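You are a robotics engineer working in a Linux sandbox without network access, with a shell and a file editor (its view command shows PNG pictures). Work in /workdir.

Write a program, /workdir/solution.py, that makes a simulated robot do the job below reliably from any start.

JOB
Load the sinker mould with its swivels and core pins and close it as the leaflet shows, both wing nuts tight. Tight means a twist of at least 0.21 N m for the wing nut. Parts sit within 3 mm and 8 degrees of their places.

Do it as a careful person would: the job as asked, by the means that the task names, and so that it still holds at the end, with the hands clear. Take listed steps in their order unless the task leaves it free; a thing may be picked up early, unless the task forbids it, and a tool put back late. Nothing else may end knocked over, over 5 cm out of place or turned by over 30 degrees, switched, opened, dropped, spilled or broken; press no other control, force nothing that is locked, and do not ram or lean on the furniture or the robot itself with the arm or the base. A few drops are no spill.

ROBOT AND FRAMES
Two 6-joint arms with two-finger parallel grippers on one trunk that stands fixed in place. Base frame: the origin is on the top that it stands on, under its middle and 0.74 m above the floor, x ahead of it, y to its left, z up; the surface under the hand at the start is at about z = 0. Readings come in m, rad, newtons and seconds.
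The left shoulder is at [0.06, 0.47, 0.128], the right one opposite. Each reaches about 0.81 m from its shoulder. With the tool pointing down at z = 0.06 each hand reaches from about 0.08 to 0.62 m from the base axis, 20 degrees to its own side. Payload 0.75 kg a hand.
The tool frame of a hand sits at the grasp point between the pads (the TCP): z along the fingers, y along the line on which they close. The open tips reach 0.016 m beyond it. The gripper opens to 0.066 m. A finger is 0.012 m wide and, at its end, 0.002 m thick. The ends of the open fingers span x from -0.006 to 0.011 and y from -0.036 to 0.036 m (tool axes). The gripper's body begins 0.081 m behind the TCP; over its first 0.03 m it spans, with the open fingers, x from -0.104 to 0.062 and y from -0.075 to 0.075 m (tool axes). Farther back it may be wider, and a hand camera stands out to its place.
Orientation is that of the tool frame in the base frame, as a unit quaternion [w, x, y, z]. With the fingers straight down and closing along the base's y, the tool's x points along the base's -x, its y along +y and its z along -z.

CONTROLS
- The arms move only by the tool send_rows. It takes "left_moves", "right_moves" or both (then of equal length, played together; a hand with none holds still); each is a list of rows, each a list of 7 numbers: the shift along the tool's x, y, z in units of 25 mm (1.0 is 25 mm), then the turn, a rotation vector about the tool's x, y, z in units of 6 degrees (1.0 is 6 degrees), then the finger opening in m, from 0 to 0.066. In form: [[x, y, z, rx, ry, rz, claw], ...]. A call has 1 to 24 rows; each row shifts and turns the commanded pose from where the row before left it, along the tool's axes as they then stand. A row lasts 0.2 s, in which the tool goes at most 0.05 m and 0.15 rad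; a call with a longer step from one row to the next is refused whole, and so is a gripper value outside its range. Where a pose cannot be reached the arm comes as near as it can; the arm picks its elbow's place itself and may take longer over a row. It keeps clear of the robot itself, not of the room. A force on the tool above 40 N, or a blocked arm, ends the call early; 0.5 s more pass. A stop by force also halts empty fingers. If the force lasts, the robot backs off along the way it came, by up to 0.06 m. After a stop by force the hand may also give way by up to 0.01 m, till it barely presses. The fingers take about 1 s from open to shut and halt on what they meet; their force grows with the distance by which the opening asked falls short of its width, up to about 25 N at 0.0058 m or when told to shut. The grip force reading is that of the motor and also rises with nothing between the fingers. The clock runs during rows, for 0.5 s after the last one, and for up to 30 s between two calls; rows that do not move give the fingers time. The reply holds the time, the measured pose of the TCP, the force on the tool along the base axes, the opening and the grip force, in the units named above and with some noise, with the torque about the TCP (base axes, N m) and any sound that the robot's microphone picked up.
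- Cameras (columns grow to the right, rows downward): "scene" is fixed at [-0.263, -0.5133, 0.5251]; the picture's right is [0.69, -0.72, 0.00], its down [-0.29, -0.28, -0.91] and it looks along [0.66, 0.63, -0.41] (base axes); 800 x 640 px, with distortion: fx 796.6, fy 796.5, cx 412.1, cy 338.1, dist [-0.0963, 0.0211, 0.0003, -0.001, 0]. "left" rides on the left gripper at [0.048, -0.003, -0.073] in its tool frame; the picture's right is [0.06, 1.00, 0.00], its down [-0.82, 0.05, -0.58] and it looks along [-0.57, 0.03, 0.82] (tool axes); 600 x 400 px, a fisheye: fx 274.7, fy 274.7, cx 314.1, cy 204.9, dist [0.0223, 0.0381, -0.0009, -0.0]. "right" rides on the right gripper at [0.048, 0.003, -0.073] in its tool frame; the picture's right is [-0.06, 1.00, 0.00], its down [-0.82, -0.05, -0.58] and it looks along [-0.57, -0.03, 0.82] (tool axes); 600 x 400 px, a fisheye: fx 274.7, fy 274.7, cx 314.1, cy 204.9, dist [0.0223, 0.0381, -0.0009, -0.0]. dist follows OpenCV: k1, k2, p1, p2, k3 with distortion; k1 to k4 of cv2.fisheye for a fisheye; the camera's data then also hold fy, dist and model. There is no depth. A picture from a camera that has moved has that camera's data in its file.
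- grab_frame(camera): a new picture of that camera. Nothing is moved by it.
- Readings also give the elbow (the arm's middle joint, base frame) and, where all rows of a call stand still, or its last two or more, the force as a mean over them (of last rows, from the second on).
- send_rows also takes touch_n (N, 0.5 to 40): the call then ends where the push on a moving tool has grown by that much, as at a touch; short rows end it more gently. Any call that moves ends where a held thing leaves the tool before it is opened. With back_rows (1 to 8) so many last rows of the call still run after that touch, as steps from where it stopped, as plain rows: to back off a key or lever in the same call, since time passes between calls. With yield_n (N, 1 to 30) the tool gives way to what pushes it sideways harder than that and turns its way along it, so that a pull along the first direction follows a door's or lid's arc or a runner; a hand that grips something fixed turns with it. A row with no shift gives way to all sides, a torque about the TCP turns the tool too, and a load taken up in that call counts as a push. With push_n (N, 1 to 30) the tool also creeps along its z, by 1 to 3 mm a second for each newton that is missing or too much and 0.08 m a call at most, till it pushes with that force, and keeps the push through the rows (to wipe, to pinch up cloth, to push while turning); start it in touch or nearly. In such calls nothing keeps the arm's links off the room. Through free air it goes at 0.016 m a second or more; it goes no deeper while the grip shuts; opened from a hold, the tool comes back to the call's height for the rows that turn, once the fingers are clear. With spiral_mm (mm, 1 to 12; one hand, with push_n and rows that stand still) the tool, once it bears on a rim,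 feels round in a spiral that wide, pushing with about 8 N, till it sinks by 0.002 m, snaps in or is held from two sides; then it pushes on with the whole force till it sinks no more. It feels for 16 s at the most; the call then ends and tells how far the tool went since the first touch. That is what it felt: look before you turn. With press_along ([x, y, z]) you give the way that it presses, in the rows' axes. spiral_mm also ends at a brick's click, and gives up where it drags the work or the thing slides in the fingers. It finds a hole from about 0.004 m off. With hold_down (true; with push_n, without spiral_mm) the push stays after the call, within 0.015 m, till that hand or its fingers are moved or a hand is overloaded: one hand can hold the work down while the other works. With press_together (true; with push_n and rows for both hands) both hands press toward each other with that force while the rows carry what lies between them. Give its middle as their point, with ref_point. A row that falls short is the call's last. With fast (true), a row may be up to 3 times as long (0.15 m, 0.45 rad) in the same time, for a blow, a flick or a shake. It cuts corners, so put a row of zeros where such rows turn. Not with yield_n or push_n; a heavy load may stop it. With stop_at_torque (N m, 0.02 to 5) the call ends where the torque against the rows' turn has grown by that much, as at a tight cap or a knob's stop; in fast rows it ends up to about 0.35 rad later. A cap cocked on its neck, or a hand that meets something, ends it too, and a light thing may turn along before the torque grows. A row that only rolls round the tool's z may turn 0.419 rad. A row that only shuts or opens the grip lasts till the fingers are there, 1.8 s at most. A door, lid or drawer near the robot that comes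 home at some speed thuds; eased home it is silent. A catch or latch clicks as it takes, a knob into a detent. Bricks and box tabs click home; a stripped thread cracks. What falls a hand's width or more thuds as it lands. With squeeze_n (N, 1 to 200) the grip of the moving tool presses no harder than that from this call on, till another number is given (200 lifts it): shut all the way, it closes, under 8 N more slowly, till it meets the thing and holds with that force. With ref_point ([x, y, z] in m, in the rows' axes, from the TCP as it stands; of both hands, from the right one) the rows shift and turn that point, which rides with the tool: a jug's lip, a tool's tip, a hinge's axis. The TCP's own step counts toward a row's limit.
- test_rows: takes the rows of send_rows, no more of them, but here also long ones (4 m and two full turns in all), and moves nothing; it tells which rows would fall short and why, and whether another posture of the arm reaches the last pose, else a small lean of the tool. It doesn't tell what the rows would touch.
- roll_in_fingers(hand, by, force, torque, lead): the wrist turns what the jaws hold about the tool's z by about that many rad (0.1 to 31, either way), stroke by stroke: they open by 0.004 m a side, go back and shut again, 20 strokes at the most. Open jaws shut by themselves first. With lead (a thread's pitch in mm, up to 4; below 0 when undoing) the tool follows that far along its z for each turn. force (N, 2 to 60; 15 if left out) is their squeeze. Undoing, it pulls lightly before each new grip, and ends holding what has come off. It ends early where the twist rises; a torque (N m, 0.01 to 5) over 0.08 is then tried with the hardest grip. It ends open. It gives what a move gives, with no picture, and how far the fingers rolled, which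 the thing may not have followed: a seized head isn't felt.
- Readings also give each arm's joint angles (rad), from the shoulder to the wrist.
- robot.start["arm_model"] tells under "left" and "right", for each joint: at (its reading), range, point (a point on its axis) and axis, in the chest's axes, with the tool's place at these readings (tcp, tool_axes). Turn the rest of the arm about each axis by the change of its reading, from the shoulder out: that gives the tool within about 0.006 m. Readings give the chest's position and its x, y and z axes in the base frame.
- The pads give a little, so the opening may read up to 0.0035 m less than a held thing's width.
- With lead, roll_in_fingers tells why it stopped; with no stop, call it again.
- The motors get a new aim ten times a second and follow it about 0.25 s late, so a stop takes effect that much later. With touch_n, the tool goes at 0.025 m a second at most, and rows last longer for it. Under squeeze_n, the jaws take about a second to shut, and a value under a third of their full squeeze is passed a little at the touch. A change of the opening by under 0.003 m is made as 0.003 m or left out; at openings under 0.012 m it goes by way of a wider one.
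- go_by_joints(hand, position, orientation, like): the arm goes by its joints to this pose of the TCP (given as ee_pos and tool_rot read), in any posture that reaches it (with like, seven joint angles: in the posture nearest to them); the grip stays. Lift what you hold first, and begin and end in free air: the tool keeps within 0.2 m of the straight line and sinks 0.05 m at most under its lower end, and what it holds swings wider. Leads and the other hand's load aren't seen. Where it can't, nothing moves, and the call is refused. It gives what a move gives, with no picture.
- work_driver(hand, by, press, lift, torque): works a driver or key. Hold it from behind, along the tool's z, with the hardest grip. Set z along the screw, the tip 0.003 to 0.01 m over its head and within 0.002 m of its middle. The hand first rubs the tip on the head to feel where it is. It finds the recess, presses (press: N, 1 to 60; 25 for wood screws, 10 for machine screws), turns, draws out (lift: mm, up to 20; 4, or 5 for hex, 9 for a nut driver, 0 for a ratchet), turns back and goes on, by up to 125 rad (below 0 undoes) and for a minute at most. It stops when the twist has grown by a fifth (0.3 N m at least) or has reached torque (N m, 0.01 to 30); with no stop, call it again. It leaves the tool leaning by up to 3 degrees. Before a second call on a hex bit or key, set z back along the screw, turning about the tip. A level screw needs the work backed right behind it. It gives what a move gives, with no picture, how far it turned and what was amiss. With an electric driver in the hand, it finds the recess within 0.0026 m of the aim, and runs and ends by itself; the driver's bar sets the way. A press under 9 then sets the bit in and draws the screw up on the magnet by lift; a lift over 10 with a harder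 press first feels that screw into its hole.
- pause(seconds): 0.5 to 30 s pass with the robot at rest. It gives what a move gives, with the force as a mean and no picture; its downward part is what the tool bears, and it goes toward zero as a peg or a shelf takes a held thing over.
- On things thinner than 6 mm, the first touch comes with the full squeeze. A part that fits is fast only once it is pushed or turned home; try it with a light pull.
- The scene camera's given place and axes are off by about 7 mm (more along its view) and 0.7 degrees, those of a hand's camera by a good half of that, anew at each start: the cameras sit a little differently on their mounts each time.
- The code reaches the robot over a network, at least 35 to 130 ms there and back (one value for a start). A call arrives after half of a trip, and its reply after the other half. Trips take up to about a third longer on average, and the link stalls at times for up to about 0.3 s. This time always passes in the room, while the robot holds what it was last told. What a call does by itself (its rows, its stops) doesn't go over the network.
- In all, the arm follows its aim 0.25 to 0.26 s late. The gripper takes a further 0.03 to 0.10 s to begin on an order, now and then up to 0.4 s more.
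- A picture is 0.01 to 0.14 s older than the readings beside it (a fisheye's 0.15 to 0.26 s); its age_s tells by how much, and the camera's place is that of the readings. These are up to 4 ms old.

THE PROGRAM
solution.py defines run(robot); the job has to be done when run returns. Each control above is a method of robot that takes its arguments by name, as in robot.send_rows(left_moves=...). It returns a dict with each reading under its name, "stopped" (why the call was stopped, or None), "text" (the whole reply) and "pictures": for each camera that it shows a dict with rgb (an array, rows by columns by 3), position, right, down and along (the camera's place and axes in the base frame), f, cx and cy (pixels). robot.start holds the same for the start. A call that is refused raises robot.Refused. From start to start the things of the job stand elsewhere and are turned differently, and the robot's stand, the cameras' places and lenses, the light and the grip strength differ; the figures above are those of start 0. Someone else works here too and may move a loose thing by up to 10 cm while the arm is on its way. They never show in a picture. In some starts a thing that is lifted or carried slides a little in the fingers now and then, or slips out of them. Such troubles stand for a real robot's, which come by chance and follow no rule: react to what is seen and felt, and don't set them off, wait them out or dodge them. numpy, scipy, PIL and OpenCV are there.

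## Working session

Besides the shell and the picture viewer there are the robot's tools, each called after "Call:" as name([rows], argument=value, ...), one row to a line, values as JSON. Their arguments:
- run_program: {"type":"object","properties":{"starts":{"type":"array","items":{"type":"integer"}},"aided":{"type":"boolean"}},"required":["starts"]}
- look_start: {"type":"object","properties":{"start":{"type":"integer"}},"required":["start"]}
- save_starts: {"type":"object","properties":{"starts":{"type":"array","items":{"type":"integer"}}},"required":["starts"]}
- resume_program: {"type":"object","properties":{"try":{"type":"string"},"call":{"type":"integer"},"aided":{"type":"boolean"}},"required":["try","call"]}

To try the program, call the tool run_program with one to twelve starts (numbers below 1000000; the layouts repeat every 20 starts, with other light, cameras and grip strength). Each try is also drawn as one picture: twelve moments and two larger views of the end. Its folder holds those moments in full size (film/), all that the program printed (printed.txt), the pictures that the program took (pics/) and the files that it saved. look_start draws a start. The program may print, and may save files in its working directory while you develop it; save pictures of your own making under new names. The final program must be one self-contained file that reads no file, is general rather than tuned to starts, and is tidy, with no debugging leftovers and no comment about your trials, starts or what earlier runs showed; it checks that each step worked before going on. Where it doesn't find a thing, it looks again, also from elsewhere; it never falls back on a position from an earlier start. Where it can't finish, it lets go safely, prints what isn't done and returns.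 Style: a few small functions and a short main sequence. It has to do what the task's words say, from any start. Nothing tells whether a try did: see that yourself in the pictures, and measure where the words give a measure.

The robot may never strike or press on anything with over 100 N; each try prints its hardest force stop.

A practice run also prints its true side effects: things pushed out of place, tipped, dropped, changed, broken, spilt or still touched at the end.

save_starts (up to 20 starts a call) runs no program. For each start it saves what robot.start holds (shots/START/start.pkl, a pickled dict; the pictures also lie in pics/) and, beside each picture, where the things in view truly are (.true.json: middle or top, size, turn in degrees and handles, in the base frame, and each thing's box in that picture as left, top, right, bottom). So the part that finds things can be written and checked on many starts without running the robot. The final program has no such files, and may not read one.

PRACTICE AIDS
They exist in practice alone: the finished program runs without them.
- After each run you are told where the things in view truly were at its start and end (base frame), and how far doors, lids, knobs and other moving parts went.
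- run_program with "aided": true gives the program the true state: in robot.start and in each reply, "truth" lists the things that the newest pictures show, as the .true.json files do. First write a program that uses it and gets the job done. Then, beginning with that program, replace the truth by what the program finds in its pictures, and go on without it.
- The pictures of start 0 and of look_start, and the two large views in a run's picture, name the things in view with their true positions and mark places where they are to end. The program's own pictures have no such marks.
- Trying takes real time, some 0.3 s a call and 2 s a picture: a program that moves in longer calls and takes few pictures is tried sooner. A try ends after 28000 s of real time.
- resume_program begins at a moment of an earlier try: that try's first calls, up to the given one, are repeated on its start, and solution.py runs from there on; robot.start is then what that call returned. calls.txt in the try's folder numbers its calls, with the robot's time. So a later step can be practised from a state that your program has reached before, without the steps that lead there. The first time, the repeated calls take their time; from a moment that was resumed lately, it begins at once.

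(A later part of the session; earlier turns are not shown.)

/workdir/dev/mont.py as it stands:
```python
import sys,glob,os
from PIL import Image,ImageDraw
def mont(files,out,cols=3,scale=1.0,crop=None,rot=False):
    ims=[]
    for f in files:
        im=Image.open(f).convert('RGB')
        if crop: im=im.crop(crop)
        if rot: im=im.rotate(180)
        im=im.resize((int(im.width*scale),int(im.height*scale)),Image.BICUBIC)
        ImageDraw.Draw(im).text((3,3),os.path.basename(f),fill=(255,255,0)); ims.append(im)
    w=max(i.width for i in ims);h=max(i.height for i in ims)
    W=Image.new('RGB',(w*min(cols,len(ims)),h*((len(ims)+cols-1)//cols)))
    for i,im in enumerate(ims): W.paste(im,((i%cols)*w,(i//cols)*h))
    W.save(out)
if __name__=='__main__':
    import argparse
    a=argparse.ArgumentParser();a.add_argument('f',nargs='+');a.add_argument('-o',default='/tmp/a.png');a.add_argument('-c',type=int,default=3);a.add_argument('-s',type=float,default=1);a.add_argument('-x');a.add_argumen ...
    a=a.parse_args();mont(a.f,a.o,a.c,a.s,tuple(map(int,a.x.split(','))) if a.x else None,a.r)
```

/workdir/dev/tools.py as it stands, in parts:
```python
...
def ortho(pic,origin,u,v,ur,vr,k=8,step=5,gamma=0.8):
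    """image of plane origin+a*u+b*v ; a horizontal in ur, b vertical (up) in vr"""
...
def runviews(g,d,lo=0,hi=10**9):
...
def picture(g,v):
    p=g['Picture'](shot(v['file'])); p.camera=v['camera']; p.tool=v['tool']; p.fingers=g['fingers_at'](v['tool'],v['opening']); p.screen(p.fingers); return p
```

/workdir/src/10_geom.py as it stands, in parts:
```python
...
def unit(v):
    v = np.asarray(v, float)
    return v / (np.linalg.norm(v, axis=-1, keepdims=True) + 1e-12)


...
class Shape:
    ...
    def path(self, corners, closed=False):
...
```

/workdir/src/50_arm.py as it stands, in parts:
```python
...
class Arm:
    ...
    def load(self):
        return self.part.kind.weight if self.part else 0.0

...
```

```bash
cd /workdir && ls shots/ | tr '\n' ' '; ls shots/18 shots/18/pics; python3 - <<'EOF'
import json,glob
for st in range(20):
    seen={}
    for f in glob.glob(f'shots/{st}/pics/*.true.json'):
        d=json.load(open(f))
        items=d if isinstance(d,list) else d.get('things',d)
        for t in items:
            if 'nut' in t.get('name',''): seen[t['name']]={k:v for k,v in t.items() if k not in('name','box')}
    if st in(18,): print(seen)
EOF
grep -E "recog|look" runs/035_start58/log.txt | cut -c1-110 | awk '$1<=62' | grep -v collar | head -70
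```

```text
0 1 10 11 12 13 14 15 16 17 18 19 2 3 4 5 6 7 8 9 shots/18:
pics
start.pkl

shots/18/pics:
000_left.json
000_left.png
000_left.true.json
000_right.json
000_right.png
000_right.true.json
000_scene.json
000_scene.png
000_scene.true.json
{'wing nut': {'centre': [0.344, -0.213, 0.023], 'size': [0.031, 0.014, 0.017], 'yaw': 111.0, 'tilt': 118, 'foot_top_z': [0.013, 0.034]}}
  23 look right 0.83 tip [ -94.2 -335.6  151.3] corr [-1.69  1.53  0.04] open 65.7
  25 look right 0.77 tip [  21.8 -341.   153.3] corr [-1.11 -0.9   0.4 ] open 65.7
  27 look right 0.81 tip [ 107.1 -339.1  149.3] corr [-0.81  0.01 -0.44] open 65.7
  29 look right 0.83 tip [  90.7 -180.2  136.8] corr [ 1.07 -0.44  0.15] open 65.7
  31 look right 0.81 tip [  -0.1 -161.6  150.1] corr [ 0.52 -0.01 -0.76] open 65.7
  33 look right 0.83 tip [ -89.7 -146.7  156.2] corr [-0.   -1.3  -0.33] open 65.7
  36 look left 0.78 tip [-89.9  61.5 158.3] corr [ 0.99  1.82 -0.09] open 65.7
  38 look left 0.84 tip [ 22.2  57.7 152.9] corr [-1.1  -1.83 -1.26] open 65.7
  40 look left 0.88 tip [107.   59.3 148.9] corr [ 0.56 -0.07  0.2 ] open 65.7
  42 look left 0.89 tip [148.4 259.3 151.1] corr [2.38 0.34 1.99] open 65.7
  44 look left 0.86 tip [ 31.1 260.2 152.2] corr [ 0.8  -0.04  0.57] open 65.7
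  46 look left 0.82 tip [-69.  225.7 146.1] corr [-0.52 -0.64 -0.24] open 65.7
  49 look left 0.78 tip [-60.3 -29.   74.8] corr [ 1.12  0.22 -0.88] open 65.7
  51 look left 0.80 tip [-37.3   6.6  69.8] corr [-0.78 -0.74 -0.  ] open 65.7
  51  recog wing nut [-46. -13.  24.] 2 84 0.33 [-37.4   0.   23.9] tilt 94
  53 look left 0.79 tip [  80.3 -104.3   79.4] corr [1.91 1.22 1.42] open 65.7
  55 look left 0.78 tip [101.  -63.6  72.9] corr [ 0.1  -0.28 -0.39] open 65.7
  55  recog wing nut [113. -96.  24.] 2 84 0.27 [ 102.6 -104.5   24.8] tilt 95
  55  recog wing nut [ -13. -332.   24.] 2 84 0.83 [ -23.  -325.2   28.7] tilt 121
  58 look right 0.75 tip [  -0.3 -354.9   79.7] corr [ 0.16 -0.41  1.43] open 65.7
  60 look right 0.79 tip [ -29.9 -314.5   74.3] corr [-0.51 -0.27 -0.44] open 65.7
  60  recog wing nut [ -13. -332.   24.] 2 84 0.74 [ -23.1 -325.1   27.4] tilt 119
  60  recog wing nut [  97. -419.    5.] 2 84 0.44 [ 111.6 -414.9    9.1] tilt 121
  60  recog wing nut [ -20. -309.   24.] 2 84 0.85 [ -23.  -325.1   28.8] tilt 123
  62 look right 0.77 tip [ -13.7 -330.2   74.4] corr [0.21 1.49 0.11] open 65.7
```

```bash
cd /workdir/runs/035_start58 && python3 ../../dev/mont.py o0025.jpg o0027.jpg o0029.jpg o0031.jpg -c 2 -s 0.6; grep -E "recog wing" log.txt | cut -c1-90 | awk '{print $1,$5,$6,$7,$8,$9,$10,$11}' | tr '\n' ';' | cut -c1-3000
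```

```text
51 [-46. -13. 24.] 2 84 0.33 [-37.4;55 [113. -96. 24.] 2 84 0.27 [;55 [ -13. -332. 24.] 2 84 0.83;60 [ -13. -332. 24.] 2 84 0.74;60 [ 97. -419. 5.] 2 84 0.44;60 [ -20. -309. 24.] 2 84 0.85;64 [ -20. -309. 24.] 2 84 0.31;64 [ 116. -419. 5.] 2 84 0.38;64 [ 79. -416. 5.] 2 84 0.28;64 [-21. 22. 32.] 2 84 0.37 [-21.8;64 [-147. -376. 23.] 1 84 0.24 [-143.1;64 [146. 373. 24.] 1 84 0.32 [148.4;64 [-106. 202. 31.] 2 84 0.39 [-102.3;64 [-66. 253. 34.] 2 84 0.34 [-71.9;64 [-11. 22. 43.] 2 84 0.33 [-22.8;64 [-106. 247. 30.] 2 84 0.37 [-102.;64 [-9. 66. 40.] 2 84 0.36 [-13.2;64 [-64. 157. 29.] 2 84 0.34 [-71.6;64 [-13. 106. 26.] 2 84 0.30 [;64 [-10. 81. 30.] 2 84 0.31 [-4.6;64 [ 40. -99. 70.] 2 84 0.38;64 [ 73. -364. 24.] 2 84 0.41;64 [-66. 202. 29.] 2 84 0.33 [-65.5;64 [-105. 157. 34.] 1 84 0.50 [-106.5;64 [ 52. -74. 44.] 2 84 0.32;64 [ 21. 111. 32.] 2 84 0.30;64 [ 144. -376. 23.] 2 84 0.18;68 [ 97. -419. 5.] 2 1500 0.35;72 [ -20. -309. 24.] 2 1500 0.36;76 [ 116. -419. 5.] 2 1500 0.30;80 [ 79. -416. 5.] 2 1500 0.24;85 [-21. 22. 32.] 2 1500 0.38 [-21.6;111 [ 99. -418. 5.] 2 84 0.45;111 [ 116. -419. 6.] 2 84 0.43;111 [-147. 361. 24.] 1 84 0.23 [-154.8;111 [-14. 26. 24.] 2 84 0.43 [-6.1;111 [ 75. -416. 5.] 2 84 0.33;111 [-64. 247. 27.] 2 84 0.35 [-64.4;111 [-148. -375. 23.] 1 84 0.29 [-139.5;111 [ 144. -377. 23.] 2 84 0.18;111 [ -36. -202. 25.] 2 84 0.27;111 [ 58. 121. 32.] 2 84 0.27;111 [ 9. 122. 26.] 2 84 0.30;111 [ -36. -157. 26.] 2 84 0.27;111 [-11. 50. 42.] 2 84 0.40 [-5.;111 [86. 25. 24.] 2 84 0.22 [79.5;111 [ 72. 273. 26.] 2 84 0.29;111 [ 69. 103. 44.] 2 84 0.30;111 [-10. 34. 35.] 2 84 0.38 [-11.;111 [-66. 157. 33.] 2 84 0.33 [-69.6;111 [61. 16. 43.] 2 84 0.36 [76.8;111 [-16. -28. 23.] 2 84 0.33 [-20.5;111 [-11. 79. 30.] 2 84 0.28 [-8.;111 [-107. 202. 35.] 2 84 0.43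 [-103.6;111 [-107. 247. 33.] 2 84 0.45 [-106.7;111 [61. 41. 44.] 2 84 0.34 [62.9;111 [-64. 173. 33.] 2 84 0.25 [-60.6;116 [ 99. -418. 5.] 2 1500 0.30;120 [ 116. -419. 6.] 2 1500 0.33;125 [-147. 361. 24.] 2 1500 0.05 [-160.5;130 [-14. 26. 24.] 2 1500 0.33 [-21.2;135 [ 75. -416. 5.] 2 1500 0.19;140 [-64. 247. 27.] 2 1500 0.39 [-68.5;145 [-148. -375. 23.] 2 1500 0.11 [-153.6;149 [ 144. -377. 23.] 2 1500 0.19;
```

View /tmp/a.png

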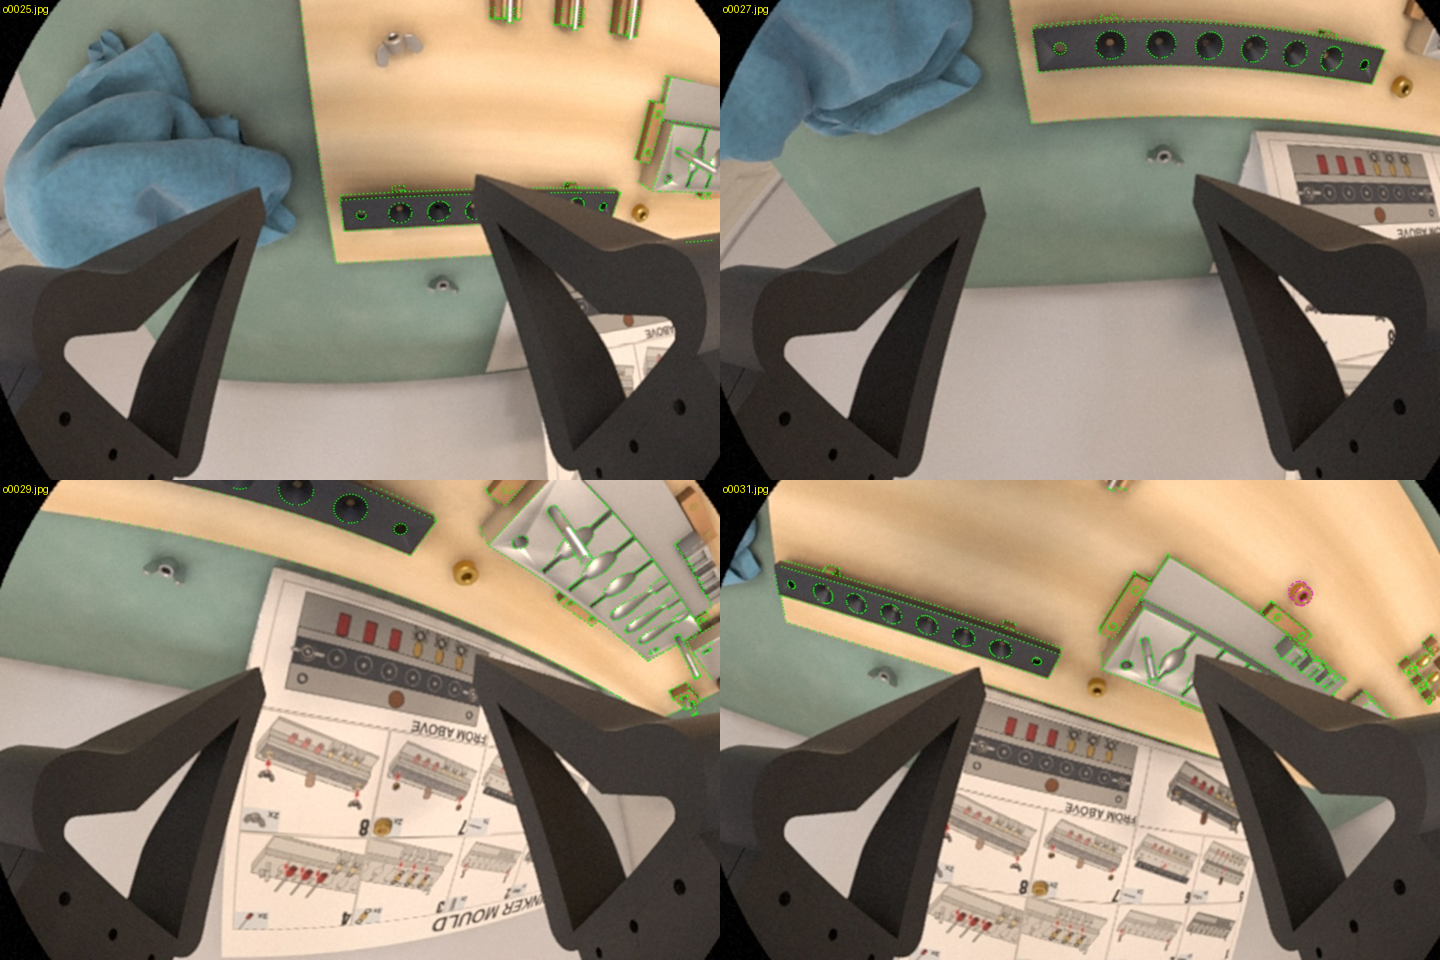

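```bash
cd /workdir && python3 - <<'EOF'
import json,glob
YB={0:110,18:110,5:60,17:-40,13:-90}
names=set()
for st in range(20):
    seen={}
    for f in glob.glob(f'shots/{st}/pics/*.true.json'):
        d=json.load(open(f))
        items=d if isinstance(d,list) else d.get('things',d)
        for t in items:
            names.add(t['name'])
            seen[(t['name'],tuple(t.get('centre',t.get('top',()))))]=t
    yb=YB.get(st,10)
    s='%2d '%st
    for (n,c),t in sorted(seen.items()):
        if any(k in n for k in('leaflet','sheet','card','instr')): s+=' %s c(%d,%d,%d) size %s yaw %s tilt %s'%(n,c[0]*1000-360,c[1]*1000-yb,c[2]*1000,t['size'],t.get('yaw'),t.get('tilt'))
    for (n,c),t in sorted(seen.items()):
        if 'nut' in n: s+=' | nut (%d,%d,%d) yaw %s tilt %s'%(c[0]*1000-360,c[1]*1000-yb,c[2]*1000,t.get('yaw'),t.get('tilt'))
    print(s)
print(names)
EOF
```

```text
 0  | nut (-9,-340,23) yaw 161.0 tilt 118 | nut (40,-337,23) yaw -109.0 tilt 118
 1  | nut (-34,-365,23) yaw -125.0 tilt 118 | nut (49,-357,23) yaw 171.0 tilt 118
 2  | nut (-4,-396,9) yaw -165.0 tilt 0 | nut (56,-276,23) yaw -88.0 tilt 118
 3  | nut (-31,-353,23) yaw 156.0 tilt 118 | nut (54,-288,23) yaw 122.0 tilt 118
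 4  | nut (-34,-305,23) yaw 51.0 tilt 118 | nut (139,-333,23) yaw -167.0 tilt 118
 5  | nut (-1,-280,23) yaw 142.0 tilt 118 | nut (25,-335,27) yaw -90.0 tilt 0
 6  | nut (-35,-306,23) yaw 148.0 tilt 118 | nut (65,-395,10) yaw 44.0 tilt 58
 7  | nut (42,-283,23) yaw 132.0 tilt 118 | nut (196,-357,6) yaw 24.0 tilt 98
 8  | nut (-12,-377,23) yaw -11.0 tilt 129 | nut (140,-356,23) yaw 111.0 tilt 118
 9  | nut (-60,-314,23) yaw 15.0 tilt 118 | nut (-23,-357,23) yaw 99.0 tilt 118
10  | nut (-92,-432,6) yaw -78.0 tilt 98 | nut (-26,-300,23) yaw -99.0 tilt 118
11  | nut (-26,-289,23) yaw -17.0 tilt 118 | nut (50,-305,23) yaw 78.0 tilt 118
12  | nut (-27,-344,23) yaw -76.0 tilt 118 | nut (159,-333,12) yaw -27.0 tilt 65
13  | nut (-48,-307,23) yaw 101.0 tilt 118 | nut (0,-316,23) yaw -4.0 tilt 118
14  | nut (-59,-371,23) yaw -39.0 tilt 121 | nut (0,-241,23) yaw -73.0 tilt 118
15  | nut (-50,-326,23) yaw 62.0 tilt 118 | nut (48,-283,23) yaw 132.0 tilt 118
16  | nut (54,-352,23) yaw -60.0 tilt 118 | nut (138,-341,23) yaw -66.0 tilt 118
17  | nut (-30,-343,23) yaw 53.0 tilt 118 | nut (37,-290,23) yaw 108.0 tilt 118
18  | nut (-16,-323,23) yaw 111.0 tilt 118 | nut (190,-284,9) yaw 80.0 tilt 0
19  | nut (-55,-332,23) yaw 83.0 tilt 118 | nut (166,-288,6) yaw 127.0 tilt 98
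{'lower mould half', 'mould project board', 'locating dowel', 'wing nut', 'core pin', 'upper mould half', 'barrel swivel', 'spacer collar', 'sprue plate'}
```

```bash
cd /workdir && cat dev/tools.py; sed -n 1,75p src/30_vision.py; ls runs | tr '\n' ' '
```

```text
import sys,pickle,glob,json,time
sys.path.insert(0,'/workdir/dev')
from plot import *
def load(*names):
    g=sys._getframe(1).f_globals
    for n in names:
        f=glob.glob(f'/workdir/src/{n}*.py') or [f'/workdir/dev/{n}.py']
        exec(compile(open(f[0]).read(),f[0],'exec'),g)
np.set_printoptions(precision=2,suppress=True,linewidth=170)
def shot(path):
    d=json.load(open(path[:-4]+'.json')); d['rgb']=cv2.imread(path)[...,::-1].copy(); return d
def overlay(pic,groups,scale=2,crop=None,gamma=0.8,r=1):
    im=(255*(pic.rgb[...,::-1]/255.)**gamma).astype(np.uint8)
    x0,y0,x1,y1=[int(v) for v in (crop or (0,0,*pic.size))]
    x0=max(x0,0);y0=max(y0,0)
    im=cv2.resize(im[y0:y1,x0:x1],None,fx=scale,fy=scale,interpolation=cv2.INTER_CUBIC)
    for P,c in zip(groups,[(0,255,0),(255,0,255),(255,255,0),(0,0,255),(255,0,0)]*9):
        if len(P)==0: continue
        uv=pic.project(P) if np.shape(P)[-1]==3 else np.array(P)
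        for u in (uv-(x0,y0)+0.5)*scale-0.5:
            if np.abs(u).max()<1e4: cv2.circle(im,(int(u[0]*16),int(u[1]*16)),int(r*12),c,-1,cv2.LINE_AA,4)
    return im
def ortho(pic,origin,u,v,ur,vr,k=8,step=5,gamma=0.8):
    """image of plane origin+a*u+b*v ; a horizontal in ur, b vertical (up) in vr"""
    a=np.linspace(ur[0],ur[1],int(abs(ur[1]-ur[0])*k));b=np.linspace(vr[1],vr[0],int(abs(vr[1]-vr[0])*k))
    A,B=np.meshgrid(a,b); P=np.array(origin)+A[...,None]*u+B[...,None]*v
    im=cv2.remap(pic.rgb[...,::-1].copy(),pic.project(P).astype(np.float32),None,cv2.INTER_CUBIC)
    im=(255*(im/255.)**gamma).astype(np.uint8); o=im.copy()
    for t in range(-400,400,step):
        i=np.abs(a-t).argmin(); j=np.abs(b-t).argmin()
        if 0<i<len(a)-1:
            cv2.line(o,(i,0),(i,len(b)),(0,255,255) if t%10==0 else (255,255,0),1)
            if t%10==0: cv2.putText(im,str(t),(i-10,12),0,.45,(0,255,0)); cv2.putText(o,str(t),(i-10,12),0,.45,(0,255,0))
        if 0<j<len(b)-1:
            cv2.line(o,(0,j),(len(a),j),(0,255,255) if t%10==0 else (255,255,0),1)
            if t%10==0: cv2.putText(im,str(t),(0,j+4),0,.45,(0,255,0)); cv2.putText(o,str(t),(0,j+4),0,.45,(0,255,0))
    return cv2.addWeighted(im,.75,o,.25,0)
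def getviews(g,f='/workdir/dev/views.pkl'):
    V=pickle.load(open(f,'rb'))
    for v in V:
        v['pic']=g['Picture'](v['shot']); v['pic'].camera=v['camera']
    return V
def best_views(g,V,point,normal,n=3,half=20,u=None,v=None):
    sc=[]
    u_,v_=g['across'](np.array(normal,float))
    for w in V:
        pic=w['pic']; eye=pic.camera[:3,3]; P=np.array(point)+np.array([(a*u_+b*v_)*half for a in np.linspace(-1,1,5) for b in np.linspace(-1,1,5)])
        ok=pic.inside(pic.project(P))
        for s,T in g['fingers_at'](pic.camera@g['inv'](w['mount']),w['w']): ok&=~s.hides(g['apply'](g['inv'](T),eye),g['apply'](g['inv'](T),P),0)
        d=eye-point; sc.append(ok.mean()**3*max(0,g['unit'](d)@normal)**2/np.linalg.norm(d))
    return [V[i] for i in np.argsort(sc)[::-1][:n]]
def runviews(g,d,lo=0,hi=10**9):
    V=[]; N=[int(f[-8:-4]) for f in sorted(glob.glob(d+'/v*.pkl'))]
    P=sorted([f for f in glob.glob(d+'/pics/*.png') if '/000_' not in f],key=lambda f:int(f.split('/')[-1].split('_')[0]))
    F=dict(zip(N[::-1],P[::-1]))
    for f in sorted(glob.glob(d+'/v*.pkl')):
        n=int(f[-8:-4])
        if not lo<=n<=hi: continue
        v=pickle.load(open(f,'rb')); v['n']=n; v['file']=F[n]; V.append(v)
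    return V
def picture(g,v):
    p=g['Picture'](shot(v['file'])); p.camera=v['camera']; p.tool=v['tool']; p.fingers=g['fingers_at'](v['tool'],v['opening']); p.screen(p.fingers); return p


# -------------------------------------------------------------------- vision

CHANNELS = np.array([[0.33, 0.9, -0.6], [0.34, 0, 1.2], [0.33, -0.9, -0.6]], np.float32)


class Picture:
    """One camera picture with its lens, prepared for finding edges."""

    def __init__(self, shot):
        self.rgb = np.asarray(shot["rgb"], np.uint8)
        self.size = np.array(self.rgb.shape[1::-1])
        self.focal = np.array([shot["f"], shot.get("fy", shot["f"])])
        self.centre = np.array([shot["cx"], shot["cy"]]) - 0.5
        self.dist = np.asarray(shot.get("dist", np.zeros(5)), float)
        self.fisheye = shot.get("model") == "fisheye"
        axes = Rotation.from_matrix(np.c_[shot["right"], shot["down"], shot["along"]]).as_matrix()
        self.told = pose(1000 * np.asarray(shot["position"]), axes)
        self.camera = self.told
        self.screens = []
        column, row = np.meshgrid(*map(np.arange, self.size))
        off_axis = np.hypot((column - self.centre[0]) / self.focal[0], (row - self.centre[1]) / self.focal[1])
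        self.frame = np.pad((off_axis < 1.08)[6:-6, 6:-6], 6).astype(np.uint8)
        self.clear = self.frame
        self.light = cv2.GaussianBlur(self.rgb.mean(2, dtype=np.float32), (0, 0), 3) + 12
        self.gradients = {}

    def to_pixels(self, points):
        """Pixels of points that are given in the camera's own frame."""
        if self.fisheye:
            r = np.hypot(points[..., 0], points[..., 1]) + 1e-9
            a = np.arctan2(r, points[..., 2])
            scale = a * np.polyval(np.r_[self.dist[3::-1], 1], a * a) / r
        else:
            depth = np.maximum(points[..., 2], 1e-3)
            r2 = np.minimum((points[..., 0] ** 2 + points[..., 1] ** 2) / depth ** 2, 2)
            scale = (1 + r2 * (self.dist[0] + r2 * self.dist[1])) / depth
        return points[..., :2] * scale[..., None] * self.focal + self.centre

    def project(self, points):
        return self.to_pixels(apply(inv(self.camera), points))

    def rays(self, pixels):
        """Directions, in the frame that the camera is placed in, of the rays through pixels."""
        lens = np.array([[self.focal[0], 0, self.centre[0]], [0, self.focal[1], self.centre[1]], [0, 0, 1]])
        flat = np.asarray(pixels, float).reshape(-1, 1, 2)
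        flat = (cv2.fisheye.undistortPoints(flat, lens, self.dist[:4]) if self.fisheye
                else cv2.undistortPoints(flat, lens, self.dist))[:, 0]
        return unit(np.c_[flat, np.ones(len(flat))]) @ self.camera[:3, :3].T

    def cover(self, things, grown=3):
        """The pixels that the (shape, pose) pairs in things take up."""
        mask = np.zeros_like(self.frame)
        for shape, T in things:
            for skin in shape.skins:
                local = apply(inv(self.camera) @ T, skin)
                local = local[local[:, 2] > 0.15 * np.hypot(local[:, 0], local[:, 1])]
                if len(local) > 2:
                    cv2.fillConvexPoly(mask, cv2.convexHull(self.to_pixels(local).round().astype(np.int32)), 1)
        return cv2.dilate(mask, np.ones((2 * grown + 1,) * 2, np.uint8))

    def screen(self, things):
        """Notes what rides with the camera and blocks its view."""
        self.screens = [(shape, inv(self.camera) @ T) for shape, T in things]
        self.clear = self.frame & ~self.cover(things)

    def gradient(self, blur):
        """Gradients along columns and rows of the brightness and of two colour channels."""
        if blur not in self.gradients:
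            mixed = cv2.GaussianBlur(self.rgb.astype(np.float32) @ CHANNELS, (0, 0), blur)
            mixed[..., 1:] = cv2.GaussianBlur(mixed[..., 1:], (0, 0), 0.6)
            self.gradients[blur] = [cv2.Sobel(mixed, -1, *d, scale=np.hypot(blur, 1) / 8) for d in ((1, 0), (0, 1))]
        return self.gradients[blur]

002_start1 003_start14 004_start14 005_start14 006_start1 006_start14 007_start0 007_start13 007_start14 008_start0 008_start1 008_start13 009_start1 010_start1 011_start1 012_start1 013_start1 014_start1 015_start1 016_start1 017_start1 018_start1 018_start14 019_start1 020_start0 020_start13 020_start2 020_start6 020_start7 020_start8 022_start13 022_start2 022_start6 023_start13 023_start2 024_start22 024_start27 024_start33 024_start40 025_start22 025_start27 025_start33 025_start40 026_start22 026_start27 026_start33 026_start40 027_start22 028_start22 029_start22 030_start22 031_start22 032_start22 033_start21 033_start27 033_start33 033_start40 034_start33 035_start42 035_start46 035_start48 035_start58 
```

```bash
cd /workdir && cat > dev/leaf.py <<'EOF'
import sys; sys.path.insert(0,'/workdir/dev')
from tools import *
load('10','20','25','30','35','40','45')
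ims=[]
for d in ['024_start40','033_start21','035_start42','035_start46','033_start27','035_start48','033_start33','035_start58']:
    V=runviews(globals(),'runs/'+d,0,50)
    row=[]
    for tgt,yr in (((150,200,0),(330,130)),((150,-200,0),(-130,-330))):
        v=min(V,key=lambda v:np.linalg.norm(v['tool'][:3,3]-(30,tgt[1],150)))
        p=picture(globals(),v)
        u=np.array([0,1.,0]); w=unit(np.array([154.,0,266]))
        im=ortho(p,(172,0,0),u,w,yr,(-30,90),k=1.7,step=50)
        row.append(im)
    r=np.hstack(row); cv2.putText(r,d,(250,190),0,.6,(0,0,255),2); ims.append(r)
cv2.imwrite('/tmp/a.png',np.vstack([np.hstack(ims[i:i+2]) for i in range(0,8,2)]))
EOF
python3 dev/leaf.py
```

```text
(no output)
```

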